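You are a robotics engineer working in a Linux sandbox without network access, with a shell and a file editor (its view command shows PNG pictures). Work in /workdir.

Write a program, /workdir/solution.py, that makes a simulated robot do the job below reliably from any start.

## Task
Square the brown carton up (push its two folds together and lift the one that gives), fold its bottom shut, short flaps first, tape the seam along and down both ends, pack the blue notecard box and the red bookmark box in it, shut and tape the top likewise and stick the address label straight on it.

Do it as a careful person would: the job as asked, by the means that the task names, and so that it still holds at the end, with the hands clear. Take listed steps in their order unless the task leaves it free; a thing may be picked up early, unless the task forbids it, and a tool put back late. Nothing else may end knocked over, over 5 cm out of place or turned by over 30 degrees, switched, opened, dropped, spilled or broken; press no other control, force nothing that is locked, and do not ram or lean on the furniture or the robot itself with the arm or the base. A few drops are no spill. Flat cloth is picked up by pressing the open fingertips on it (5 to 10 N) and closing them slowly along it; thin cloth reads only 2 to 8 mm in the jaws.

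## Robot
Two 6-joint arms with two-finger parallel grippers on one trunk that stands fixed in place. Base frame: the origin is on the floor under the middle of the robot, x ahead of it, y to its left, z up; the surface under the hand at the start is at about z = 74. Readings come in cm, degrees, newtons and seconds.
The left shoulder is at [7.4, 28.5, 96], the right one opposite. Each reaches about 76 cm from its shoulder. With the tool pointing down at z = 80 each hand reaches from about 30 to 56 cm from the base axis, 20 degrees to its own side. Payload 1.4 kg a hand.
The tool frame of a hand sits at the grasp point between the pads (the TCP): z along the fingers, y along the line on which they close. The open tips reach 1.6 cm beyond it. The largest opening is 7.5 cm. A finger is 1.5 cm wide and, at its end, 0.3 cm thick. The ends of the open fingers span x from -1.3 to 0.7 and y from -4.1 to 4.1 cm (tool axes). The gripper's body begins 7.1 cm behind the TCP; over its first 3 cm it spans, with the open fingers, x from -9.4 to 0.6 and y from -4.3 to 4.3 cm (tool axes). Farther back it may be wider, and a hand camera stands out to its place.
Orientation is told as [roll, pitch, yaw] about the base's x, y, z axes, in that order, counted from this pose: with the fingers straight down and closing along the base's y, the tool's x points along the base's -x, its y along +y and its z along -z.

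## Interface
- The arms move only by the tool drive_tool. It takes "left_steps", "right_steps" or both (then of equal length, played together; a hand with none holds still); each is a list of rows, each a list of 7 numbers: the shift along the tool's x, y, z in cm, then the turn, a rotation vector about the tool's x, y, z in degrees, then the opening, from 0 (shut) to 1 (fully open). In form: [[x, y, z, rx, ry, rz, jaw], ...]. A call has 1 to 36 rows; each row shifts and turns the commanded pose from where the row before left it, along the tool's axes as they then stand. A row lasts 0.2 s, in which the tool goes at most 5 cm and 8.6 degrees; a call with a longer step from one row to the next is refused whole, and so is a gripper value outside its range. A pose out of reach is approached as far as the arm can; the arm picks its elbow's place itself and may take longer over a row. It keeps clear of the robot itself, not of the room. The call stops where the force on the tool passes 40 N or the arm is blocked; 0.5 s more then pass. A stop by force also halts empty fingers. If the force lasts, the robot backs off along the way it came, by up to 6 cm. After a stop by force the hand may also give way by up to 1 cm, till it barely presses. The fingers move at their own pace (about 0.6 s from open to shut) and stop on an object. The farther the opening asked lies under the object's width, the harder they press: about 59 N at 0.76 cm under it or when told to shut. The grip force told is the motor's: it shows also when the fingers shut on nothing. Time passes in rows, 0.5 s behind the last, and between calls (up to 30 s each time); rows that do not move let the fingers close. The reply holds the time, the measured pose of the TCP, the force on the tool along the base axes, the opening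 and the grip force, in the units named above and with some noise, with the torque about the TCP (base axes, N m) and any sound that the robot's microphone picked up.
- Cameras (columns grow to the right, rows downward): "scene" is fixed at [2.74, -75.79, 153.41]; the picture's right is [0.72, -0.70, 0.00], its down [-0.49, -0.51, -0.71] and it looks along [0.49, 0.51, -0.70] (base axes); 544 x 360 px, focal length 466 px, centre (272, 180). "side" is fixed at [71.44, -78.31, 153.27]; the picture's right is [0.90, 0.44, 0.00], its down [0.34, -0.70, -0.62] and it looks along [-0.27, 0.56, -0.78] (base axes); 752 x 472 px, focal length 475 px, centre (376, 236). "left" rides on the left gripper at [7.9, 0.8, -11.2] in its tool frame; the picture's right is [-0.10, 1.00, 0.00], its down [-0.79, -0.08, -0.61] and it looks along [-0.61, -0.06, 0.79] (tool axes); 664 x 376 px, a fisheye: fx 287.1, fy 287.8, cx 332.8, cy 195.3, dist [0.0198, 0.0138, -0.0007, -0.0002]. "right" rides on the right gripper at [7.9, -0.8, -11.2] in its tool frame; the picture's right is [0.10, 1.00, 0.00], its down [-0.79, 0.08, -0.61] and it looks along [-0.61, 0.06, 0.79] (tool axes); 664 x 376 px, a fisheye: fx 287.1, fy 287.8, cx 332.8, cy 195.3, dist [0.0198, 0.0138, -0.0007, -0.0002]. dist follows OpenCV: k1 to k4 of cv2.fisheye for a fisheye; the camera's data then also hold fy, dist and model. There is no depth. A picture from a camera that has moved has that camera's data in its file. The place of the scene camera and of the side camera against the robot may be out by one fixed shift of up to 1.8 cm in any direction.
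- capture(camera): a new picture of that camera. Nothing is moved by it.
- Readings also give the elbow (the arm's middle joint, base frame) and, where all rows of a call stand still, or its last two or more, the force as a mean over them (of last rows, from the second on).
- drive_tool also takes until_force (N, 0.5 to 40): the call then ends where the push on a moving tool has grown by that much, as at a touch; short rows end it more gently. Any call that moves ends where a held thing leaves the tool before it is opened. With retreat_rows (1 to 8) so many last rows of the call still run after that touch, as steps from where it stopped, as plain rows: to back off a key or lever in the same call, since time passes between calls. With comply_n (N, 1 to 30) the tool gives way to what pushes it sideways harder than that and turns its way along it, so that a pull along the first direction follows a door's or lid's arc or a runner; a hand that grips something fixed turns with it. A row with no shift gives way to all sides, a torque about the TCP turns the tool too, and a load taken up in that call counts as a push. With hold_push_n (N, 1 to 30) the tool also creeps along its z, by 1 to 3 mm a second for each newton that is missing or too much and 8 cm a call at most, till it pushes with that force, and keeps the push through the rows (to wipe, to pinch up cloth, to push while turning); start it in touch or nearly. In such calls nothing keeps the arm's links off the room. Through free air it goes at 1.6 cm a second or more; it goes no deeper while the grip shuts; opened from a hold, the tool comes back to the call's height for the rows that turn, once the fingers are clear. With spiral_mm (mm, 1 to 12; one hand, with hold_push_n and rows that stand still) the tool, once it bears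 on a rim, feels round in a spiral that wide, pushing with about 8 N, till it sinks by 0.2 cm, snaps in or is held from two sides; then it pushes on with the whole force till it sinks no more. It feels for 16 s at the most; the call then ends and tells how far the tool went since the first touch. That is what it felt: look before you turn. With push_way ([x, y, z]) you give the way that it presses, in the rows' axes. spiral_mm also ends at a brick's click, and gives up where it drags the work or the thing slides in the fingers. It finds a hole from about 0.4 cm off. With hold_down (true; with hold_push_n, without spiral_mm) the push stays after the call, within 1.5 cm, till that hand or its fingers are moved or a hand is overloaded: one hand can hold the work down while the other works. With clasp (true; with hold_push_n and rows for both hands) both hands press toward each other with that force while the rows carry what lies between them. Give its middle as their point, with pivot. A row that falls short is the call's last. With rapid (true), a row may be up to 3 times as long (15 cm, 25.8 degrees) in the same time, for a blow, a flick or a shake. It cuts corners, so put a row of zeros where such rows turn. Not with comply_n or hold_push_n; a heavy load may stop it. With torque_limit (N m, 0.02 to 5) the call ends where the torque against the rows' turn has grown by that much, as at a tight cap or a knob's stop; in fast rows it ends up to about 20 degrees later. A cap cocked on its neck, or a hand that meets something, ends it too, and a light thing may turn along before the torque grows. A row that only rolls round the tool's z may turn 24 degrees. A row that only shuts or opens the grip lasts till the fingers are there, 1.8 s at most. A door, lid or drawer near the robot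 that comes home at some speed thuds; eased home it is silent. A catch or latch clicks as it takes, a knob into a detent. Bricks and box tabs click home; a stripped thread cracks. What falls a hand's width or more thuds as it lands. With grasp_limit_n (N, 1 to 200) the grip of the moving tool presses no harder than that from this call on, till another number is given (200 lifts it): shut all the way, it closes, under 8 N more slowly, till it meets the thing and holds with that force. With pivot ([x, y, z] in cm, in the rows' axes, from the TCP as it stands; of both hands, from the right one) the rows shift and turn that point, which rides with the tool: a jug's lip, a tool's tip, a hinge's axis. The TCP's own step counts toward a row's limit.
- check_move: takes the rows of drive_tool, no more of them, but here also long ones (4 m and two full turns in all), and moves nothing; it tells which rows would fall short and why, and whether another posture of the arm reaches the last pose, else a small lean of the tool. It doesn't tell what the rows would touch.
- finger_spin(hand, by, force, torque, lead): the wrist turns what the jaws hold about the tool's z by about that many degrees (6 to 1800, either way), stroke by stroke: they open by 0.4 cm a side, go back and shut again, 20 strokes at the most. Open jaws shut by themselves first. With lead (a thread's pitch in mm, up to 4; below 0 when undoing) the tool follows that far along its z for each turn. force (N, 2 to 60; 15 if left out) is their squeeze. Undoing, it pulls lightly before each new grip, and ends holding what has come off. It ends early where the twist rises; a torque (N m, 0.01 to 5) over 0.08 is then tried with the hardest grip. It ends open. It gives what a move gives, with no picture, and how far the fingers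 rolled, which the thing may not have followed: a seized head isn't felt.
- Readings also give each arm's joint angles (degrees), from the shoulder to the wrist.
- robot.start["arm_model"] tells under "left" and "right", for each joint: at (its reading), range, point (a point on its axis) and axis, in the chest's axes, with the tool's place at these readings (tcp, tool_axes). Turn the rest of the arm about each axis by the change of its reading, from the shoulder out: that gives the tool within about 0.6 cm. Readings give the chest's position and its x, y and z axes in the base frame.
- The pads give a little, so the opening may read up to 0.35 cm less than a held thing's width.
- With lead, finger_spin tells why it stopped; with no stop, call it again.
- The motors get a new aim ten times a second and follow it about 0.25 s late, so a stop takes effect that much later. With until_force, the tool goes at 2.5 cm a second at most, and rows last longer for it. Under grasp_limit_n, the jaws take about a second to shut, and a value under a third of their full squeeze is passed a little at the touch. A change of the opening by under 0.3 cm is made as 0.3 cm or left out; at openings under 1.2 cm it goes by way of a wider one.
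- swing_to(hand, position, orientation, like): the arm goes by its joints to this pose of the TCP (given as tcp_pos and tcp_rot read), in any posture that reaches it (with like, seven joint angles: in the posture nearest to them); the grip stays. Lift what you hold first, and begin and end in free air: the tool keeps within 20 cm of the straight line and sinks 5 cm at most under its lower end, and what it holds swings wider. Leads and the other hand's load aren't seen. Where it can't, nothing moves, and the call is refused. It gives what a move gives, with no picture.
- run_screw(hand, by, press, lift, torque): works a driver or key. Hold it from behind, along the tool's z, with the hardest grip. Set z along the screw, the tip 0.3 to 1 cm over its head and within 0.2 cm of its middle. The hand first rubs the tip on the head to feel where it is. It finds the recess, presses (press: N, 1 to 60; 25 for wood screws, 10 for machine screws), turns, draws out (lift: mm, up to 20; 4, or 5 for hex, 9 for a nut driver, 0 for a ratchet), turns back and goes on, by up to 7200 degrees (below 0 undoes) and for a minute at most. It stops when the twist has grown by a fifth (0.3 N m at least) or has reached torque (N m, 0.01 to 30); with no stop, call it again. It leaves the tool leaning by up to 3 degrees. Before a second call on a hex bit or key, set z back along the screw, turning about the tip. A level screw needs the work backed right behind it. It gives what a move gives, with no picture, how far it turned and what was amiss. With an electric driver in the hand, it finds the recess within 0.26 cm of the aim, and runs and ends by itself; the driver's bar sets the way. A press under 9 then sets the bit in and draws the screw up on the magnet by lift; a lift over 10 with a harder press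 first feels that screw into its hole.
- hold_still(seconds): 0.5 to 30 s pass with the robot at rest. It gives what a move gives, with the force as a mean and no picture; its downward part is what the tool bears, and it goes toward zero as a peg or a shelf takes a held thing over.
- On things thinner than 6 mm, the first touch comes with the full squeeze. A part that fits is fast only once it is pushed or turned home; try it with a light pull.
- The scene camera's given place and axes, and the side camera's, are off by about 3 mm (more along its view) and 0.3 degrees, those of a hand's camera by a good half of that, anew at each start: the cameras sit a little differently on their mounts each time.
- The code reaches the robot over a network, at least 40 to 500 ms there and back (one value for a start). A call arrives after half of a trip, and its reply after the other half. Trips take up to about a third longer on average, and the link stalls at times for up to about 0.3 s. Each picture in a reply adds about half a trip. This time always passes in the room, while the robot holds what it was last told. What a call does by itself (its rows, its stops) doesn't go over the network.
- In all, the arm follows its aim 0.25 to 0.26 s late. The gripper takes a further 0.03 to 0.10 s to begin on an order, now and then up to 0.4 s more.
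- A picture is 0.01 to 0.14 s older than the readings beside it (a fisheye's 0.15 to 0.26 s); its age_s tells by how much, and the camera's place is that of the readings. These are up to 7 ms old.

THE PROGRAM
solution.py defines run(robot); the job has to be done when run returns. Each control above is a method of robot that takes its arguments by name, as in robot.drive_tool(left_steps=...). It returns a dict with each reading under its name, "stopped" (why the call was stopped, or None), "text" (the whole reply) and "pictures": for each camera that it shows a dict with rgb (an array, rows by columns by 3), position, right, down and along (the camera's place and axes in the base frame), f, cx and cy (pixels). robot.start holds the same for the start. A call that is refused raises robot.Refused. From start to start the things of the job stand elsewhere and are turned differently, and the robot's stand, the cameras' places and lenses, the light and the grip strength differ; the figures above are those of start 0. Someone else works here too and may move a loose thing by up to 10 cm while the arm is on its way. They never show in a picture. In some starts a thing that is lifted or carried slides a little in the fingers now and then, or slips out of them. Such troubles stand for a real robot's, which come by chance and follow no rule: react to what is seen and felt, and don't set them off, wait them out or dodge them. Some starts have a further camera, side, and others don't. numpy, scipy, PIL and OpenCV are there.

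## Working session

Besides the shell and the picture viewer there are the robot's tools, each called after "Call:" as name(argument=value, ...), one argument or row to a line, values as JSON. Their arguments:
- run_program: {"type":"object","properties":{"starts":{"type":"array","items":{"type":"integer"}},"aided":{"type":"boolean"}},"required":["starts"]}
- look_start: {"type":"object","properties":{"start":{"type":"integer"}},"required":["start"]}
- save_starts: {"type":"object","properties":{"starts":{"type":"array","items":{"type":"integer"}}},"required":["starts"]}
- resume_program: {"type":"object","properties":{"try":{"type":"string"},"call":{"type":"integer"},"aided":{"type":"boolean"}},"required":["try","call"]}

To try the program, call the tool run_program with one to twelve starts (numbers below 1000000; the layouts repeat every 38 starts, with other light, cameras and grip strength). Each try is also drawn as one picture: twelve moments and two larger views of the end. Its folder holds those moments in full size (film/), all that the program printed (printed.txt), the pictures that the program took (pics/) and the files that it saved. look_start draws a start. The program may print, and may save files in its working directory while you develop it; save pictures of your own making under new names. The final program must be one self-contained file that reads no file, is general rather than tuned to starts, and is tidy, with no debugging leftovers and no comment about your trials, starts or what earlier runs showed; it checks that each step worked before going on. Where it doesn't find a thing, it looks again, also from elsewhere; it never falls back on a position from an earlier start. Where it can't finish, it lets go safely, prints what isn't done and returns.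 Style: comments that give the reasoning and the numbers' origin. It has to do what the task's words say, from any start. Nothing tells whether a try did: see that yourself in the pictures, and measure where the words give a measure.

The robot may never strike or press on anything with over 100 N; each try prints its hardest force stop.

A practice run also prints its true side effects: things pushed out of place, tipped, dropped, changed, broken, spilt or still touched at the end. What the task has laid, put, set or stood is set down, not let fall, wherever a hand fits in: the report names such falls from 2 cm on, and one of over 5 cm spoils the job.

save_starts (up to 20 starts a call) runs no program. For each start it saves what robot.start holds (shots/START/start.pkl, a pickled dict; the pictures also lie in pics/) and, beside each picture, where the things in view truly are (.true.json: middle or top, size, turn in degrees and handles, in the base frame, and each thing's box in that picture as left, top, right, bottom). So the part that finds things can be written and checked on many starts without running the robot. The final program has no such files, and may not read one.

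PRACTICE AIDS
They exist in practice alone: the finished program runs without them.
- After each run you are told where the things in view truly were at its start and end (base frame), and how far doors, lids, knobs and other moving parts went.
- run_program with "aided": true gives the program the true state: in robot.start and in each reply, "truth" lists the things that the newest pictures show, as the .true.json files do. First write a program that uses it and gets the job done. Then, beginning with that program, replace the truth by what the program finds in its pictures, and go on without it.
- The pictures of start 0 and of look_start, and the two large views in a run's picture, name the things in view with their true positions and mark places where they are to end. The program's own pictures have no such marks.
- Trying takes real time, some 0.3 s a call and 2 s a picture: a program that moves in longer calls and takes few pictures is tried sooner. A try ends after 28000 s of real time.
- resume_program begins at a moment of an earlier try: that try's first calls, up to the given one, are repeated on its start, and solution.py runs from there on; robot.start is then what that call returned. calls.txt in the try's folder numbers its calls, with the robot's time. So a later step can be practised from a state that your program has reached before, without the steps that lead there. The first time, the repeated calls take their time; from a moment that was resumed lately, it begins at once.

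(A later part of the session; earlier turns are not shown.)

```bash
cd /workdir && ls && wc -l src/*.py && cat src/60_square.py
```

```text
dev
lg
lq
pics
pv
runs
shots
solution.py
src
start0
v
vw
x
   108 src/00_head.py
   408 src/10_arm.py
   205 src/20_eyes.py
   284 src/30_shapes.py
   364 src/40_room.py
   308 src/50_carry.py
   266 src/60_square.py
   264 src/65_flaps.py
   183 src/70_tape.py
   109 src/75_turn.py
    79 src/77_pack.py
   163 src/80_label.py
   191 src/90_job.py
  2932 total


# ---------------------------------------------------------------- squaring the carton up

# Up to this corner angle the right fold lies low enough to be met along the table.
NEARLY_FLAT = 10


def opened(flat, corner):
    """The lying tube at another corner angle, its lower wall where it was."""
    return lying_carton(flat.place + level(flat.yaw) * WIDTH / 2 * (cos(flat.corner) - cos(corner)), flat.yaw, corner)


# Ways to hold the hands at the folds: the slant against the carton's length, and the roll. Slanted,
# the left hand has its body on the side away from the wall that is going to rise before it.
AT_FOLDS = {"left": [(180, -90), (180, 90), (155, 90), (205, -90)], "right": list(product((-20, 0, 20), (90, -90)))}


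def on_fold(flat, hand, style, corner, push=0.0, lift=2.0):
    """The left fingertips against the left fold; the right fold in the notch of the right ones.

    The right hand pushes along the short wall, which keeps the fold in the notch, and lifts it with
    the 2 N that the four creases take.
    """
    d, lower = level(flat.yaw), flat.walls()[0][3]
    out, onwards = Z * sin(corner) - d * cos(corner), Z * cos(corner) + d * sin(corner)
    force, (slant, roll) = lift * onwards - push * out, style
    if hand == "left":
        turn = pointing(flat.yaw + slant, np.interp(corner, (40, 80), (33, 38)), roll)
        return tips_at(lower + d * LENGTH / 2, turn, 0, -d * (force @ d) - (2 + 0.1 * push) * Z)
    tilt = np.interp(corner, (30, 70, 90, 120), (35, 52, 45, 30))
    return tips_at(lower - d * LENGTH / 2 + (WIDTH - 0.1) * out, pointing(flat.yaw + slant, tilt, roll), 0.13, force)


def together(poses):
    """From a list of both hands' aims to each hand's list."""
    return {hand: [pose[hand] for pose in poses] for hand in poses[0]}


def beside_fold(flat, hand, style, height):
    aim = on_fold(flat, hand, style, flat.corner * (flat.corner > NEARLY_FLAT))
    return Aim(aim.place + level(flat.yaw) * (2 if hand == "left" else -2) + height * Z, aim.turn, aim.jaw)


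# The slanting backs of the fingers, which stand out by 1.5 cm from their balls.
FINGER_BACKS = Load(balls=vec((-4.4, 0, -3, 1), (-6.6, 0, -5.3, 1.1)))


def ease_at_fold(work, flat, hand, style):
    way = [beside_fold(flat, hand, style, height) for height in (0, 2.5, 5)]
    way += [on_fold(flat, hand, style, corner) for corner in ((30, 70, 90, 115, 140) if hand == "right" else ())]
    yield min(work.ease(flat, loads={hand: FINGER_BACKS}, **{hand: way}), work.over_table(way[0].tip) - 1)
    # The robot keeps its commands clear of the trunk, and they lie well beyond the fold.
    yield gaps_to(work.arms.commanded_balls(hand, [on_fold(flat, hand, style, 7, 17)]), []).min() + 2


def leaning_wall(flat):
    """The left wall with its flaps when the tube is leant over farthest."""
    (middle, *_), (along, *_), (inward, *_) = opened(flat, 140).walls()
    return Box(middle, np.c_[along, inward, cross(along, inward)], vec(WIDTH / 2, CARD / 2, CREASE[0] + FLAP[0]))


def square_up(work, push):
    arms, flat, d = work.arms, work.carton, level(work.carton.yaw)
    styles = {hand: choose("square the carton up", AT_FOLDS[hand],
                           lambda style: ease_at_fold(work, flat, hand, style)) for hand in HANDS}

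    def ways(steps, hands=HANDS):
        return {hand: [on_fold(flat, hand, styles[hand], *step) for step in steps] for hand in hands}

    def corner_felt():
        span = arms.measured("right").tip - arms.measured("left").tip + LENGTH * d
        return np.degrees(np.arctan2(span[2], -span @ d))

    work.travel(**{hand: beside_fold(flat, hand, styles[hand], 5) for hand in HANDS})
    # The tips slide up to the folds on the table, so that they meet both layers.
    arms.move(step=1.5, **{hand: replace(beside_fold(flat, hand, styles[hand], -0.1), force=-2 * Z) for hand in HANDS})
    check(all(arms.measured(hand).tip[2] < TABLE + 1.5 for hand in HANDS), "a hand does not get down to its fold")
    arms.move(step=0.7, **ways([(flat.corner, 2, 0)] if flat.corner > NEARLY_FLAT else [(0, 2, -2), (0, 12, -2)]))
    # The flat carton buckles at about 14 N, and then takes less and less.
    steps = [(3, 12, 0), (7, push, 0.5), (15, push, 1), (25, 11, 2), (40, 8, 2), (55, 6, 2), (70, 5, 2)]
    # Short of upright, the tube would slide off to the left as soon as that hand leaves.
    for lift in (1.5, 4, 7):
        arms.move(step=0.8, turn=3, **ways([step for step in steps if step[0] > corner_felt() - 3] + [(90, 6, lift)]))
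        if corner_felt() > 86:
            break
    # The soft left arm has given way a little, and the tube with it.
    flat = flat.slid(np.clip((arms.measured("left").tip - arms.aim["left"].tip) @ d, 0, 2) * d)
    work.note(opened(flat, corner_felt()))
    check(work.carton.corner > 86, "the folds do not give")
    arms.move(left=beside_fold(opened(flat, FLAT), "left", styles["left"], 2), **ways([(93, 7, 1.5)], ["right"]))
    work.rest("left")
    # The creases spring back by about 50 degrees, so the tube is leant over as far as it goes.
    arms.move(step=0.8, turn=3, **ways([(100, 7, 1.5), (115, 6, 1.5), (128, 4, 1.5), (140, 3, 1.5), (130, 1, 0),
                                        (115, 0, 0), (100, 0, 0)], ["right"]))
    arms.move(right=arms.aim["right"].shifted(5 * Z))
    work.note(opened(flat, 80))


def tipped(place, yaw, angle, corner):
    """The tube with its near end raised from lying (0 degrees) to standing (90)."""
    d = level(yaw)
    return Carton(place, turned(d * angle) @ np.c_[d, Z, cross(d, Z)], corner)


def raising(lying, standing):
    """The carton on its way from lying to standing, 2.5 cm clear of the table."""
    way = []
    for k in np.linspace(0, 1, 7):
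        place = lying.place + k * (standing.place - lying.place)
        place[2] = TABLE + 2.5 + (standing.place[2] - TABLE) * sin(90 * k) + (lying.place[2] - TABLE) * cos(90 * k)
        way.append(replace(tipped(place, lying.yaw + k * wrap(standing.yaw - lying.yaw), 90 * k, lying.corner),
                           upper=lying.upper))
    return way


# Ways to pinch a flap for raising: the hand, its slant off the tube's axis, its droop, and how far
# along the flap it goes towards its own side.
PINCHES = [("left", 55, 20, 0), ("left", 55, 35, 5), ("left", 70, 35, 5), ("right", 55, 20, 0)]


def pinching_long(carton, pinch, lying, jaw=0):
    """On the uppermost flap at the near end, from the hand's own side.

    As far as the tube is lying, the fingers droop against the flap, to keep the hand off the trunk.
    That leaves the flap bent out by 8 degrees, which the standing pose allows for.
    """
    (hand, slant, droop, along), (d, n, u) = pinch, carton.turn.T
    side, droop = d if hand == "left" else -d, 8 + lying * (droop - 8)
    point = carton.walls()[0][2] - (CREASE[2] + FLAP[2] - 2.5) * u + along * side
    return tips_at(point, axes((u * cos(droop) - n * sin(droop)) * cos(slant) - side * sin(slant), side), jaw)


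def taking_long(lying, pinch):
    on = pinching_long(lying, pinch, 1, 0.5)
    return [on.shifted(1.5 * Z - 5 * lying.turn[:, 2]), on]


def room_to_pinch(work, lying):
    return roomiest(PINCHES, lambda pinch: work.ease(lying, **{pinch[0]: taking_long(lying, pinch)}))[1]


def standing_way(pinch, lying, standing):
    """Aims for: the open fingers off the flap, on it, the raising, setting down, drawing off."""
    poses = raising(lying, standing)
    way = [pinching_long(pose, pinch, k) for pose, k in zip(poses, np.linspace(1, 0, len(poses)))]
    last = way[-1].shifted(-2.6 * Z)
    return [*taking_long(lying, pinch), *way, last, replace(last, jaw=0.5).backed(6)]


def stand_up(work, place_for):
    """Raise the lying tube by a long flap and stand it at place_for(work, a further rating)."""
    if room_to_pinch(work, work.carton) < -0.3:
        slide(work, "raise the carton", product(work.edge + np.arange(9, 28, 2), range(-28, -2, 3), range(70, 120, 10)),
              lambda tube: [room_to_pinch(work, tube) + 0.5])
    arms, lying = work.arms, work.carton

    def pinch_for(standing):
        def rate(pinch):
            way = standing_way(pinch, lying, standing)
            # Where the flap is taken is not up to the place, so that counts only where it is tight.
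            yield 3 * work.ease(without=["carton"], **{pinch[0]: way[:3]}) + 2
            yield work.ease(without=["carton"], **{pinch[0]: way[3:]})

        return roomiest(PINCHES, rate)

    standing = place_for(work, lambda place: (work.passage(raising(lying, place)), pinch_for(place)[1]))
    pinch = pinch_for(standing)[0]
    hand, (off, on, *way, down, away) = pinch[0], standing_way(pinch, lying, standing)
    work.travel(**{hand: off})
    arms.move(**{hand: on})
    check(0.05 < arms.grip(hand, 0) < 1, "the fingers have missed the flap")
    arms.load[hand] = Load(1.0, (lying.place - on.place) @ on.turn)
    arms.move(turn=5, **{hand: way})
    arms.move(step=1, **{hand: down})
    arms.load[hand] = Load()
    arms.grip(hand, 0.5)
    arms.move(**{hand: away})
    # The lower long wall is now the near one.
    work.note(replace(standing, corner=180 - lying.corner))


def pressing(carton, spots, force=0.0, before=None):
    """Shut fingertips on spots on top of the carton. The table holds it back with half of their force."""
    aims, top = {}, carton.box().corners()[:, 2].max() - 0.2
    for hand, (spot, turn) in spots.items():
        point = carton.place + carton.turn @ spot
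        pull = np.zeros(3) if before is None else point - before.place - before.turn @ spot
        pull = 0.5 * pull / max(np.linalg.norm(pull), 0.3)
        aims[hand] = tips_at(vec(*point[:2], top), turn, 0, force * (pull - Z))
    return aims


def sliding(carton, goal, share=1.0):
    change = vec(*(goal.place - carton.place)[:2], wrap(goal.yaw - carton.yaw))
    return [carton.slid(k * change) for k in np.linspace(0, share, 7)]


def drags(carton, goal):
    """Ways to drag the carton towards the goal: one hand can only shift it, two can also turn it.

    The pads' rubber touches only while the fingers tilt by under 30 degrees, and the pull adds a few.
    """
    single = [(sliding(carton, goal), {"right": (np.zeros(3), pointing(20, tilt))}) for tilt in (10, 24)]
    double, inside = [], np.abs(carton.box().half - 2.8)
    for share, far, across, tilt in product((1, 0.6, 0.3), (13, 9), (90, 115, 65, 140), (18, 24)):
        way = sliding(carton, goal, share)
        spot = np.clip(far * level(across) @ way[3].turn, -inside, inside)
        double.append((way, {"left": (spot, pointing(-50, tilt)), "right": (-spot, pointing(35, 20))}))
    if abs(wrap(goal.yaw - carton.yaw)) < 1:
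        return single + double
    return double + drags(carton, laid(carton, *goal.place[:2], carton.yaw))[:2]


def drag(work, goal):
    """Drag the flat or the shut carton towards the goal."""
    arms, carton = work.arms, work.carton

    def rate(choice):
        yield work.passage(choice[0]) + 1
        yield work.ease(carton, **together([pressing(pose, choice[1]) for pose in choice[0]]))

    way, spots = choose("drag the carton", drags(carton, goal), rate)
    work.travel(**{hand: aim.shifted(5 * Z) for hand, aim in pressing(carton, spots).items()})
    # Slowly, as the arms are stiff along their fingers and the carton may not lie quite flat.
    check(arms.move(step=0.6, **together([pressing(carton, spots, force) for force in (0, 6)])),
          "the carton does not lie flat")
    arms.move(step=1, **together([pressing(pose, spots, 6, before) for before, pose in zip(way, way[1:])]))
    # Friction holds the soft arms back by a centimetre or two, which is added to their aims.
    arms.move(step=1, **{hand: arms.aim[hand].shifted((arms.aim[hand].tip - arms.measured(hand).tip) * (1, 1, 0))
                         for hand in spots})
    arms.move(**{hand: [aim, aim.shifted(6 * Z)] for hand, aim in pressing(way[-1], spots).items()})
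    work.note(way[-1])


def bring_flat(work):
    """Drag the flat carton to where both hands can square it up and one can then raise it."""
    def rooms_at(flat):
        tube = opened(flat, 80)
        yield work.gap_round(flat) + 1
        yield min(apart(leaning_wall(flat), box) for box in work.boxes("table", "carton")) + 0.5
        yield work.over_table(flat.place) - 3
        for hand in HANDS:
            yield roomiest(AT_FOLDS[hand], partial(ease_at_fold, work, flat, hand), ample=3)[1]
        # A tube that lies too near the trunk to be raised can still be slid off between both hands.
        yield max(room_to_pinch(work, tube) + 1, min(1.5, least(rooms_to_clasp(work, [tube, tube]))))

    def first_stop(goal):
        """The goal, or a place to its right from which the carton slides lengthwise past the feeder; and the room."""
        stops = (goal.slid(-short * level(goal.yaw)) for short in (0, 4, 8, 12))
        return roomiest(stops, lambda stop: work.passage(sliding(flat, stop) + sliding(stop, goal)), ample=2.5)

    def rate(goal):
        yield from rooms_at(goal)
        yield first_stop(goal)[1] + 0.5

    for drags_left in range(5, -1, -1):
        flat = work.find(work.carton, work.look_at("right", work.carton.place, 38) + work.picture(*work.eyes.fixed))
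        now = least(rooms_at(flat))
        if now > 0.3 * drags_left or not drags_left:
            return
        spots = product(work.edge + np.arange(6, 30, 2.5), range(-34, -8, 3), (*range(60, 125, 10), flat.yaw))
        goal, room = best_place(flat, spots, rate, ample=3)
        if now > room - 0.8:
            return
        drag(work, first_stop(goal)[0])
```

```bash
cd /workdir && cat src/40_room.py && ./lg 113:184 | tail -60
```

```text
# ---------------------------------------------------------------- the workplace

def table_top(views):
    """The table as a box: only at its height do all pictures show the same mottling."""
    patterns, bare = vec([mottling(view) for view in views]).swapaxes(0, 1)
    squares = (patterns ** 2).sum(axis=0)
    shared, whole = (cv2.blur(a, (7, 7)) for a in (patterns.sum(axis=0) ** 2 - squares,
                                                   squares * (bare.sum(axis=0) - 1)))
    alike = shared > 0.6 * whole + 1e-4
    rows, columns = (np.flatnonzero(alike.sum(axis=k) > 12 * PER_CM) for k in (1, 0))
    low, high = PLAN[rows[0], columns[0]] - 10 * Z, PLAN[rows[-1], columns[-1]]
    return Box((low + high) / 2, np.eye(3), (high - low) / 2)


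def leaflet_at(foot):
    """The sheet rises 26.5 cm over 19.3 cm; the wedge under it is taken to be full."""
    turn = turned(Z * wrap(foot.yaw, 180)) @ turned(Y * -54)
    sheet = brick("leaflet", None, (33, 43, 12))
    return replace(sheet, place=foot.place + turn @ vec(15.5, 0, -6), turn=turn)


def feeder_under(label):
    """The label sticks out of its feeder towards the robot."""
    yaw = wrap(label.yaw + 90, 180)
    return FEEDER.slid((*(label.place + 3.5 * level(yaw))[:2], yaw))


def alike(first, second, cm, degrees):
    return (np.linalg.norm(first.place - second.place) < cm
            and np.linalg.norm(turn_of(first.turn @ second.turn.T)) < degrees)


def facing_as(thing, other):
    """The thing, turned end for end if it then lies more like the other."""
    return thing.slid((0, 0, 180 * (abs(wrap(thing.yaw - other.yaw)) > 90)))


def laid(thing, x, y, yaw):
    return thing.slid((x - thing.place[0], y - thing.place[1], yaw - thing.yaw))


# Places and ways are rated by the room that they leave. The balls and boxes that stand for the
# arms and things are a little larger than those, so anything above this will do.
NO_ROOM = -1


def least(rooms, floor=NO_ROOM):
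    """A rating gives one room or yields several; those after the first below the floor are spared."""
    room = np.inf
    for one in [rooms] if np.isscalar(rooms) else rooms:
        room = min(room, one)
        if room <= floor:
            break
    return room


def roomiest(candidates, rate, ample=2.0):
    """The first candidate that leaves ample room, or else the one that leaves the most, and that room."""
    best, most = None, -np.inf
    for candidate in candidates:
        room = least(rate(candidate), max(most, NO_ROOM))
        if room > most:
            best, most = candidate, room
        if room >= ample:
            break
    return best, most


def choose(what, candidates, rate, ample=2.0):
    best, room = roomiest(candidates, rate, ample)
    check(room > NO_ROOM, f"there is no room to {what}")
    return best


def best_place(thing, spots, rate, ample=2.0):
    """The thing at the nearest spot (x, y, yaw) with ample room, or else near the roomiest; and that room."""
    spots = sorted(map(vec, spots), key=lambda s: np.linalg.norm(wrap(s - (*thing.place[:2], thing.yaw)) * (1, 1, 0.25)))
    nudges = np.r_[np.zeros((1, 3)), np.diag((1, 1, 3)), -np.diag((1, 1, 3))]
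    for _ in range(5):
        spot, room = roomiest(spots, lambda spot: rate(laid(thing, *spot)), ample)
        spots = spot + nudges
    return laid(thing, *spot), room


def choose_place(what, thing, spots, rate):
    place, room = best_place(thing, spots, rate)
    check(room > NO_ROOM, f"there is no room to {what}")
    return place


def check(condition, complaint):
    if not condition:
        raise Failed(complaint)


def apart(first, second):
    """The gap between two boxes along the axis that parts them best; below 0 they overlap."""
    ways = np.c_[first.axes, second.axes].T
    reach = sum(np.abs(ways @ box.axes) @ box.half for box in (first, second))
    gaps = np.abs(ways @ (first.centre - second.centre)) - reach
    # However thin a thing is, it does not get under another one that stands on the table.
    return gaps[(gaps > 0) | (np.abs(ways[:, 2]) < 0.99)].max()


# Out of the other arm's way, with the hand high beside the trunk.
REST = vec(-50, -20, 125, 75, 0, 0)
# In the tool's frame: the middle of the part of the picture that the fingers leave free.
GAZE = unit((-0.25, 0, 0.97))


class Work:
    """The robot with all that it has found out about the table and the things on it."""

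    def __init__(self, robot):
        self.robot = robot
        self.arms = Arms(robot)
        self.eyes = Eyes(robot, self.arms)
        self.table = None
        self.things = {}
        # Each thing's place when first taken; for each laden hand, the thing as it lay and the grip.
        self.homes, self.carried = {}, {}

    @property
    def carton(self):
        return self.things["carton"]

    @property
    def edge(self):
        return self.table.centre[0] - self.table.half[0]

    def note(self, thing):
        self.things[thing.name] = thing
        return thing

    def unload(self, hand):
        self.carried.pop(hand, None)
        self.arms.load[hand] = Load()

    def supposing(self, thing):
        """The same workplace with the thing elsewhere, to plan ahead in."""
        supposed = copy(self)
        supposed.things = {**self.things, thing.name: thing}
        return supposed

    def boxes(self, *without):
        """What the arms keep clear of. A wall may stand behind the table and at its right end."""
        if self.table is None:
            # Until it has been seen: anything up to 9 cm tall on the table, 32 cm out of reach.
            return [on_table((60, 0), 0, (84, 240, 9)), on_table((85, 0), 0, (36, 240, 32))]
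        walls = [Box(self.table.centre + way * (self.table.half + 22), np.eye(3), 200 - 180 * np.abs(way))
                 for way in (X, -Y)]
        things = [thing.box() for name, thing in self.things.items() if name not in without]
        return walls + things + [self.table] * ("table" not in without)

    def ease(self, *touched, loads=None, without=(), **ways):
        """The room that the ways leave; the fingers may meet the table and the things given."""
        boxes = self.boxes("table", *without, *(thing.name for thing in touched))
        return self.arms.ease(boxes, [self.table, *(thing.box() for thing in touched)], loads, **ways)

    def gap_round(self, thing, *without):
        """The gap that the thing would keep from the others."""
        box = thing.box()
        return min(apart(box, other) for other in self.boxes("table", thing.name, *without))

    def passage(self, poses):
        """The room that a thing keeps on its way. A tight place at the start is no reason to stay there."""
        return min(map(self.gap_round, poses[1:])) + 1.5 + max(0, 1 - self.gap_round(poses[0]))

    def over_table(self, points):
        """How far the points lie inside the table's outline."""
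        return (self.table.half - np.abs(vec(points) - self.table.centre))[..., :2].min()

    def travel(self, *without, **aims):
        """Bring the hands to their aims, one after the other, clearing the way where needed."""
        def gap(hand):
            return self.arms.clearance(hand, self.arms.joints(hand, aims[hand]), [], aims[hand].jaw)

        for hand in sorted(aims, key=gap, reverse=True):
            other = other_than(hand)
            arrived = other in aims and np.allclose(self.arms.aim[other].place, aims[other].place, atol=0.1)
            if gap(hand) < 4 and not arrived and not self.arms.aim[other].force.any():
                self.rest(other)
            self.go(hand, aims[hand], *without)

    def go(self, hand, aim, *without):
        boxes, carton = self.boxes(*without), self.things.get("carton")
        if carton and carton.name not in without and carton.upper.max() > 80:
            # A way that starts among half-folded flaps may pass through them, but not through the walls.
            boxes.append(replace(carton, upper=SHUT).box())
        self.arms.travel(hand, aim, boxes)

    def rest(self, *hands):
        for hand in hands:
            posture = Posture(self.arms.mount[hand], REST * MIRROR[hand])
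            self.go(hand, Aim(posture.place, posture.turn))

    def picture(self, *cameras):
        # A hand's picture is up to 0.26 s old, so the arms have to be at rest before it.
        self.arms.reply = self.robot.hold_still(seconds=0.5)
        return [self.eyes.take(camera) for camera in cameras]

    def outlooks(self, hand, point, distance, tilts):
        """Poses from which the hand's camera sees the point, those near the present one first."""
        camera, aims = self.eyes.seat[hand][0], []
        for towards, tilt, roll in product(range(-90, 91, 15), tilts, (0, -50, 50)):
            turn = pointing(towards + (-30 if hand == "left" else 30), tilt, roll) @ axes(GAZE, X).T
            aims.append(Aim(point - turn @ (distance * GAZE + camera), turn))
        now = self.arms.joints(hand)
        return sorted(aims, key=lambda aim: np.linalg.norm(self.arms.joints(hand, aim) - now))

    def look_at(self, hand, point, distance, tilts=(20, 40), facing=Z):
        """Take a picture from where the hand's camera has a free view of a point on a face."""
        other = other_than(hand)
        twin, radii = self.arms.balls(other, self.arms.joints(other))

        def rate(aim):
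            line = np.linspace(aim.place + aim.turn @ self.eyes.seat[hand][0], point, 8)[:6]
            free = (np.linalg.norm(line[:, None] - twin, axis=-1) - radii).min() - 3
            # The robot keeps the camera 7 cm from the middle of its own upper arm.
            arm = Posture(self.arms.mount[hand], self.arms.joints(hand, aim))
            yield min(free, np.linalg.norm(np.linspace(arm.shoulder, arm.elbow, 9) - line[0], axis=1).min() - 7)
            yield self.arms.ease(self.boxes(), **{hand: aim, other: self.arms.aim[other]})

        aims = [aim for aim in self.outlooks(hand, point, distance, tilts) if aim.turn @ GAZE @ facing < -0.4]
        aim, room = roomiest(aims, rate, ample=4)
        if room < 1:
            # The other cameras have to do.
            self.rest(hand)
            return []
        self.travel(**{hand: aim})
        return self.picture(hand)

    def sights(self, thing, views, radius=None):
        """The best few sights of the thing, where it is thought to be."""
        box = thing.box()
        # The label is seen against its feeder or the carton; all else may hide a thing or pass for it.
        behind = (FEEDER.name, "carton") if thing.name == LABEL.name else ()
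        others = [other for name, other in self.things.items() if name not in (thing.name, *behind)]
        sights = [Sight(view, box.centre, radius or np.linalg.norm(box.half) + 3, thing.material, self.table, others)
                  for view in views if (box.centre - view.place) @ view.turn[:, 2] > 0]
        parts = thing.parts()
        return sorted(sights, key=lambda s: -s.weight * np.abs(s.votes * s.cover(parts)).sum())[:5]

    def fit(self, thing, views, shape=None, spread=(1, 1, 5), share=0.15):
        """The thing as the pictures show it, or None if it is not about where it was thought."""
        thing = best_fit(self.sights(thing, views), shape or thing.slid, vec(spread))
        return thing if self.match(thing, views, share) > 0.4 else None

    def match(self, thing, views, share=0.15):
        """How well the pictures agree with the thing, provided that they show that share of it."""
        match, seen = agreement(self.sights(thing, views), thing.parts())
        return match if seen > share else 0

    def spot(self, thing, views):
        """Roughly where on the whole table the thing is."""
        others = [other for name, other in self.things.items() if name not in (thing.name, FEEDER.name)]
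        return search_plan(views, thing, self.table, others)

    def search(self, thing, views):
        return self.fit(self.spot(thing, views), views)

    def fallen_gun(self, views):
        """A gun that has been dropped may lie on either face, stand on its edge or lean on something."""
        flats = [self.spot(replace(GUN, turn=turned(X * over)), views) for over in (0, 180)]
        roll = self.spot(ANY_ROLL, views).place
        sights = [sight for place in (roll, flats[1].place) for sight in self.sights(replace(GUN, place=place), views, 24)]
        guns = (replace(GUN, place=roll - turn @ ROLL, turn=turn) for turn in Rotation.random(1500, 0).as_matrix())
        guns = sorted((gun for gun in guns if gun.parts()[1][:, 2].min() > TABLE - 2), key=partial(score, sights))[-4:]
        # Lying on a face is by far the likeliest, so it wins unless another posture is clearly better.
        fits = [(best_fit(sights, gun.slid, vec(1.5, 1.5, 6)), 1.08) for gun in flats]
        fits += [(best_fit(sights, gun.tumbled, vec(1.5, 1.5, 1.5, 12, 12, 12)), 1) for gun in guns]
        gun = max(fits, key=lambda fit: score(sights, fit[0]) * fit[1])[0]
        return gun if self.match(gun, views) > 0.5 else None

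    def sweep(self, postures=SURVEY):
        """Pictures of the whole table from both hands and the fixed cameras."""
        views = []
        for hand in HANDS:
            self.rest(other_than(hand))
            for q in postures * MIRROR[hand]:
                if self.table is None or self.arms.clearance(hand, q, self.boxes()) > 3:
                    posture = Posture(self.arms.mount[hand], q)
                    self.go(hand, Aim(posture.place, posture.turn, 0))
                    views += self.picture(hand)
        self.rest(hand)
        return views + self.picture(*self.eyes.fixed)

    def inspect(self, corner=2, flaps=(), otherwise=()):
        """Look at the carton and fit its place and turn, and within those spreads its corner and upper flaps.

        If it is not about where it was thought, it is looked for all over, also in the other postures.
        """
        views = [view for hand in HANDS for view in self.look_at(hand, self.carton.box().centre, 38)]
        views += self.picture(*self.eyes.fixed)

        def fitted(carton, spread):
            return best_fit(self.sights(carton, views), carton.bent, vec(spread, spread, 4, corner, *flaps))

        def likeliest(cartons):
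            # Scores can be compared only within the same sights.
            return max(cartons, key=partial(score, [sight for one in cartons for sight in self.sights(one, views, 26)]))

        postures = (self.carton, *otherwise)
        best = likeliest([fitted(posture, 1.5) for posture in postures])
        if self.match(best, views) < 0.9:
            # Its two ends look alike, so it is taken to have turned by the smaller angle.
            spotted = (facing_as(self.spot(posture, views), posture) for posture in postures)
            best = likeliest([best, *(fitted(rough, 2.5) for rough in spotted)])
        check(self.match(best, views) > 0.7, "the carton is not as it should be")
        return self.note(best)

    def find(self, thing, views):
        """The thing where it now is: near its known place, else anywhere in these or new pictures."""
        found = self.fit(thing, views)
        if not found or self.match(found, views) < 0.75:
            if thing.name == GUN.name:
                return self.find_gun(views)
            found = max(filter(None, (found, self.search(thing, views))), default=None,
                        key=lambda one: self.match(one, views))
        found = found or self.search(thing, self.sweep())
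        check(found, f"the {thing.name} is not to be seen")
        # End for end a plain box is the same.
        return self.note(facing_as(found, thing))

    def find_gun(self, views):
        """A few pictures do for a gun that is as expected or plainly lies flat; else it takes a look from all round."""
        gun, known = self.fallen_gun(views), self.things[GUN.name]
        if not (gun and (alike(gun, known, 1.5, 8) or gun.turn[2, 2] > 0.999 and self.match(gun, views) > 0.75)):
            self.note(gun or known)
            gun = self.fallen_gun(views + self.sweep())
        check(gun, "the tape gun is not to be seen")
        return self.note(gun)

    def look_for(self, hand, name):
        """Find a thing that has been dropped."""
        self.rest(hand)
        views = self.picture(*self.eyes.fixed) + self.look_at(hand, self.things[name].place, 45)
        return self.find_gun(views) if name == GUN.name else self.find(self.things[name], views)


def survey(work):
    """Calibrate the arms and cameras, and find the table and all things on it."""
    views = work.sweep()
    matches, error = calibrate(work.eyes, views)
    # A good fit has over a thousand matches that agree to about 0.03 of a pixel's angle times 100.
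    check(matches > 300 and error < 0.1, "the arms could not be calibrated on the table's pattern")
    for hand in HANDS:
        work.arms.aim[hand] = work.arms.measured(hand)
    work.table = table_top(views)
    work.things = {}
    foot = work.search(LEAFLET_FOOT, views)
    if foot:
        work.note(leaflet_at(foot))
    for thing in (GUN, *GOODS, LABEL, lying_carton((0, 0), 0, FLAT)):
        found = work.search(thing, views) or work.search(thing, work.sweep())
        check(found, f"the {thing.name} is not to be seen")
        work.note(found)
    work.note(feeder_under(work.things[LABEL.name]))
    # End for end the flat carton has the same outline but for the slits between its flaps.
    sights = work.sights(work.carton, views)
    work.note(max((best_fit(sights, work.carton.slid((0, 0, turn)).slid, vec(0.5, 0.5, 2)) for turn in (0, 180)),
                  key=partial(score, sights)))
--- 113_start184
offset [-0.2 0.3 0]
 =0@56 =1@74 =2@92
 #139 seen [37.8 -12.5 81.2] hd100 c78 [0 0 0 0] m0.88 | [37.7 -12.4 81.5] hd99 sh79
 =3@139
 #157 seen [29.8 -7.7 81.4] hd179 c94 [0 0 0 0] m0.78 | [29.0 -7.9 80.4] hd91 sh72 B:-1,0,0,-12 T:1,-0,1,-0
Trying again: the carton does not stand
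Looking again: there is no room to raise the carton
 #180 seen [29.2 -8.2 81.4] hd-176 c88 [0 0 0 0] m0.71 | [28.9 -7.9 80.3] hd91 sh72 B:-1,0,1,-12 T:1,-0,1,-0
Trying again: the carton does not stand
Looking again: there is no room to raise the carton
Trying again: the carton is not as it should be
Looking again: there is no room to raise the carton
Trying again: the carton is not as it should be
Looking again: there is no room to raise the carton
Trying again: the carton is not as it should be
Looking again: there is no room to raise the carton
Trying again: the carton is not as it should be
Looking again: there is no room to raise the carton
Not done 4 standing it bottom up: the carton is not as it should be #295
> label [-7.4 24.1 1.2] turn86.3 tilt0 z[81.4, 81.6]
```

```bash
cd /workdir && cat src/90_job.py && cat dev/plan.py | head -120; ls runs | tail -8; ls runs/113_start184 runs/113_start184/film
```

```text
# ---------------------------------------------------------------- the job

def free_hands(work):
    """After a mishap: put back what a hand still carries, let go of all else, and draw the hands back."""
    arms = work.arms
    # Both stop pushing at once, or else the one would shove what the other has let go of.
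    arms.move(**{hand: replace(arms.measured(hand), jaw=None) for hand in HANDS})
    for hand in HANDS:
        now, (thing, grip) = arms.measured(hand), work.carried.get(hand, (None, None))
        if thing and grip.holds(arms.width(hand)):
            now.jaw = 0
        else:
            if thing:
                fallen = grip.held(thing, now)
                work.note(laid(thing, *fallen.place[:2], fallen.yaw))
            work.unload(hand)
            now.jaw = min(1, now.jaw + 0.2) if arms.width(hand) > 0.1 else 0
            arms.move(options={"grasp_limit_n": 200}, **{hand: now})
        ways = (now.backed(back).shifted(up * Z) for back, up in ((5, 3), (0, 7), (5, 0), (2, 1), (0, 0)))
        arms.move(step=1.5, **{hand: next((aim for aim in ways if slack(arms.joints(hand, aim)) > 1), now)})
    for hand in sorted(HANDS, key=work.carried.__contains__):
        if hand in work.carried:
            thing, grip = work.carried[hand]
            work.travel(thing.name, **{hand: grip.aim(thing).shifted(5 * Z)})
            put(work, hand, thing, seated(work, hand, thing, grip))
        work.rest(hand)


def recover(work):
    """Free the hands, and look for what they had carried."""
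    carried = [(hand, thing.name) for hand, (thing, _) in work.carried.items()]
    free_hands(work)
    for hand, name in carried:
        # The carton is light and may have been knocked aside.
        work.inspect()
        work.look_for(hand, name)


def persist(work, step, *arguments, tries=7):
    """Each step goes by where things were last seen, so after a mishap it is simply taken again."""
    for done in range(tries):
        try:
            if done:
                recover(work)
            return step(work, *arguments)
        except Failed as failure:
            if done == tries - 1:
                raise
            print(f"Trying again: {failure}")


def attempt(work, action, *arguments):
    """For an action that is followed by a look at the carton, which shows what a mishap has left."""
    try:
        action(work, *arguments)
        return True
    except Failed as failure:
        print(f"Looking again: {failure}")
        free_hands(work)
        return False


def square(work):
    for push in (17, 24):
        if not attempt(work, partial(persist, tries=2), bring_flat):
            work.inspect()
        attempt(work, square_up, push)
        if work.inspect(corner=12, otherwise=[opened(work.carton, FLAT)]).corner > 65:
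            return
    raise Failed("the carton does not stay open")


def closing_spots(work):
    return product(work.edge + np.arange(10, 30, 2), range(-26, -3, 2), (130, 124, 118, 135))


def rooms_to_tape(work, carton, twist=0):
    yield work.ease(replace(carton, upper=SHUT), without=[GUN.name], loads={"right": TAPING.load(GUN)},
                    right=rolling(carton, TAPING, FIRST_HALF + SECOND_HALF))
    yield hold_for(work, carton.slid((0, 0, twist)))[1] - 0.5


def rooms_to_fold_longs(work, carton):
    yield work.ease(replace(carton, upper=SHUT), right=on_both_shorts(carton)) + 1
    yield from (long_style(work, carton, hand)[1] + 0.5 * (hand == "right") for hand in HANDS)


def rooms_to_close(work, carton, on_flaps):
    # On its flaps it slides easily: the folding draws it 2 cm nearer and turns it by 1 to 5 degrees.
    taping = rooms_to_tape(work, carton.slid((-2.2, 0, -1)), -4) if on_flaps else rooms_to_tape(work, carton)
    yield 2 * work.over_table(carton.box().corners()) + 2
    yield work.gap_round(carton, GUN.name)
    yield next(taping)
    yield from (short_style(work, hand, carton, carton)[1] for hand in HANDS)
    yield from rooms_to_fold_longs(work, carton)
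    yield from taping
    if on_flaps:
        yield from (clasp_style(work, hand, [replace(carton, upper=SHUT)])[1] + 1.5 for hand in HANDS)


def closing_place(work, also, on_flaps):
    """A place for the standing carton at which it can be folded and taped."""
    def rate(carton):
        yield from rooms_to_close(work, carton, on_flaps)
        yield from also(carton)

    usual = standing_carton((41 if on_flaps else 44, -17), 130, on_flaps)
    return choose_place("close the carton", usual, closing_spots(work), rate)


def keep_in_reach(work, what, rooms):
    """Slide the carton back if it has been pushed to where there is too little room to go on."""
    if least(rooms(work, work.carton)) < -0.4:
        attempt(work, slide, what, closing_spots(work), partial(rooms, work))
        check(least(rooms(work, work.inspect()), -3) > -3, f"there is no room to {what}")


def erect(work, place_for):
    lying = work.carton
    attempt(work, stand_up, place_for)
    check(work.inspect(corner=12, otherwise=[lying]).turn[2, 2] > 0.9, "the carton does not stand")


def close_shorts(work, on_flaps):
    found = goal = work.carton
    if found.upper.max() < 20 and least(rooms_to_close(work, replace(found, corner=90), on_flaps)) < 0.3:
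        goal = closing_place(work, lambda place: [work.passage(sliding(found, place))], on_flaps)
    attempt(work, fold_shorts, goal)
    # From above, a flap inside the carton shows its angle only to some 20 degrees.
    felt, seen = work.carton.upper, work.inspect(corner=8, flaps=(8, 8, 3, 3)).upper
    upper = np.where(np.abs(seen - felt) < (35, 35, 0, 0), felt, seen)
    check(work.note(replace(work.carton, upper=upper)).upper[:2].min() > 65, "the short flaps have not gone in")


def close_longs(work):
    keep_in_reach(work, "fold the long flaps", rooms_to_fold_longs)
    attempt(work, fold_longs)
    folded = [replace(work.carton, upper=AJAR * (1, 1, *which)) for which in ((1, 1), (1, 0), (0, 1))]
    check(work.inspect(flaps=(2, 2, 6, 6), otherwise=folded).upper[2:].min() > 25, "a long flap has sprung back")


def tape(work):
    for strips in range(4):
        ready_gun(work)
        if work.carton.upper[NEAR] > 80:
            work.inspect()
            # Glare can hide a quarter of the tape on the seam; a strip that breaks off leaves an end bare too.
            if np.less(gaps_in_tape(work), (0.35, 0.15, 0.15)).all():
                return
            # Without the tape the flaps may have risen again.
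            work.note(replace(work.carton, upper=AJAR))
        check(strips < 3, "the tape does not stick")
        keep_in_reach(work, "tape the carton", rooms_to_tape)
        tape_seam(work)


STEPS = (("finding the things", survey),
         ("moving the tape gun aside", clear_gun),
         ("making room", clear_goods),
         ("squaring the carton up", square),
         ("standing it bottom up", erect, partial(closing_place, on_flaps=True)),
         ("folding the bottom's short flaps", close_shorts, True),
         ("folding the bottom's long flaps", close_longs),
         ("taping the bottom", tape),
         ("tipping the carton over", lay_down),
         ("standing it upright", erect, packing_place),
         *((f"packing the {good.name}", pack, good) for good in GOODS),
         ("folding the top's short flaps", close_shorts, False),
         ("folding the top's long flaps", close_longs),
         ("taping the top", tape),
         ("sticking the label on", stick_label),
         ("pressing the label down", press_label),
         ("putting the tape gun back", return_gun),
         ("checking the label", check_label))


def run(robot):
    work = Work(robot)
    for done, (_, step, *arguments) in enumerate(STEPS):
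        try:
            persist(work, step, *arguments)
        except Exception as failure:
            # Whatever it was, the hands still have to let go.
            print(f"Stopped: {failure}. Not done: {', '.join(what for what, *_ in STEPS[done:])}.")
            break
    try:
        free_hands(work)
    except (Failed, robot.Refused) as failure:
        print(f"The hands are not clear: {failure}.")
"""top views of layouts / Work states"""
import sys; sys.path.insert(0,'/workdir/dev')
from data import *
def layout(n):
    L=pickle.load(open('/workdir/dev/layouts.pkl','rb'))[n]; w=Work.__new__(Work); w.arms=Arms(Fake(n)); w.things={}; w.homes={}; w.carried={}
    lo,hi=np.array((L['edge'],-78,64.)),np.array((95.7,max(L['gun'][1]+94,L['blue'][1]+8,L['red'][1]+8),74)); w.table=Box((lo+hi)/2,np.eye(3),(hi-lo)/2)
    w.note(leaflet_at(laid(LEAFLET_FOOT,*L['leaf'])))
    for t,k in((GUN,'gun'),(GOODS[0],'blue'),(GOODS[1],'red'),(LABEL,'label')): w.note(laid(t,*L[k]))
    w.note(feeder_under(w.things['label'])); w.note(lying_carton(L['carton'][:2],L['carton'][2],FLAT)); return w
H=dict(vars(__import__('core'))); exec(open('/workdir/dev/harness.py').read(),H); why=H['why']
def last(n):
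    w=Work.__new__(Work); w.arms=Arms(Fake(0)); w.eyes=Eyes.__new__(Eyes)
    for o,d in zip((w,w.arms,w.eyes),H['thaw'](pickle.load(open(f'/tmp/mock/last{n}.pkl','rb')))): o.__dict__.update(d)
    return w
def draw(w,title='',k=2.6,extra=()):
    im=np.full((int(85*k),int(125*k),3),255,'u1'); px=lambda p:np.int32(np.c_[(45-p[:,1])*k,(95-p[:,0])*k])
    cv2.fillConvexPoly(im,cv2.convexHull(px(w.table.corners())),(215,215,215))
    for y in range(-70,50,10): cv2.line(im,*map(tuple,px(vec([(0,y),(99,y)])).tolist()),(190,190,190) if y else (120,120,120))
    for x in range(20,90,10): cv2.line(im,*map(tuple,px(vec([(x,-99),(x,99)])).tolist()),(190,190,190) if x!=50 else (120,120,120))
    C={'carton':(60,130,190),'tape gun':(0,0,150),'blue notecard box':(255,0,0),'red bookmark box':(0,0,255),'label':(255,255,255)}
    for n,t in sorted(w.things.items(),key=lambda a:a[0]=='label'):
        for p in t.parts(): cv2.fillConvexPoly(im,cv2.convexHull(px(p)),C.get(n,(90,90,90)))
    for t in extra: cv2.polylines(im,[cv2.convexHull(px(t.box().corners()))],1,(0,160,0))
    cv2.putText(im,str(title),(3,16),0,.55,(0,0,0),2); return im
def sheet(ims,c=4):
    ims=list(ims); ims+=[ims[0]*0]*(-len(ims)%c); cv2.imwrite('/workdir/v/a.png',np.vstack([np.hstack(ims[i:i+c]) for i in range(0,len(ims),c)]))
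if __name__=='__main__': sheet(draw(layout(int(n)),n) for n in sys.argv[1:])
112_start146
112_start184
113_start165
113_start181
113_start184
113_start190
113_start203
113_start222
runs/113_start184:
calls.txt
film
film.png
log.txt
pics
printed.txt
solution.py
states.pkl
views

runs/113_start184/film:
00_0s.png
01_25s.png
02_68s.png
03_96s.png
04_137s.png
05_162s.png
06_224s.png
07_273s.png
08_353s.png
09_428s.png
10_531s.png
11_554s.png
```

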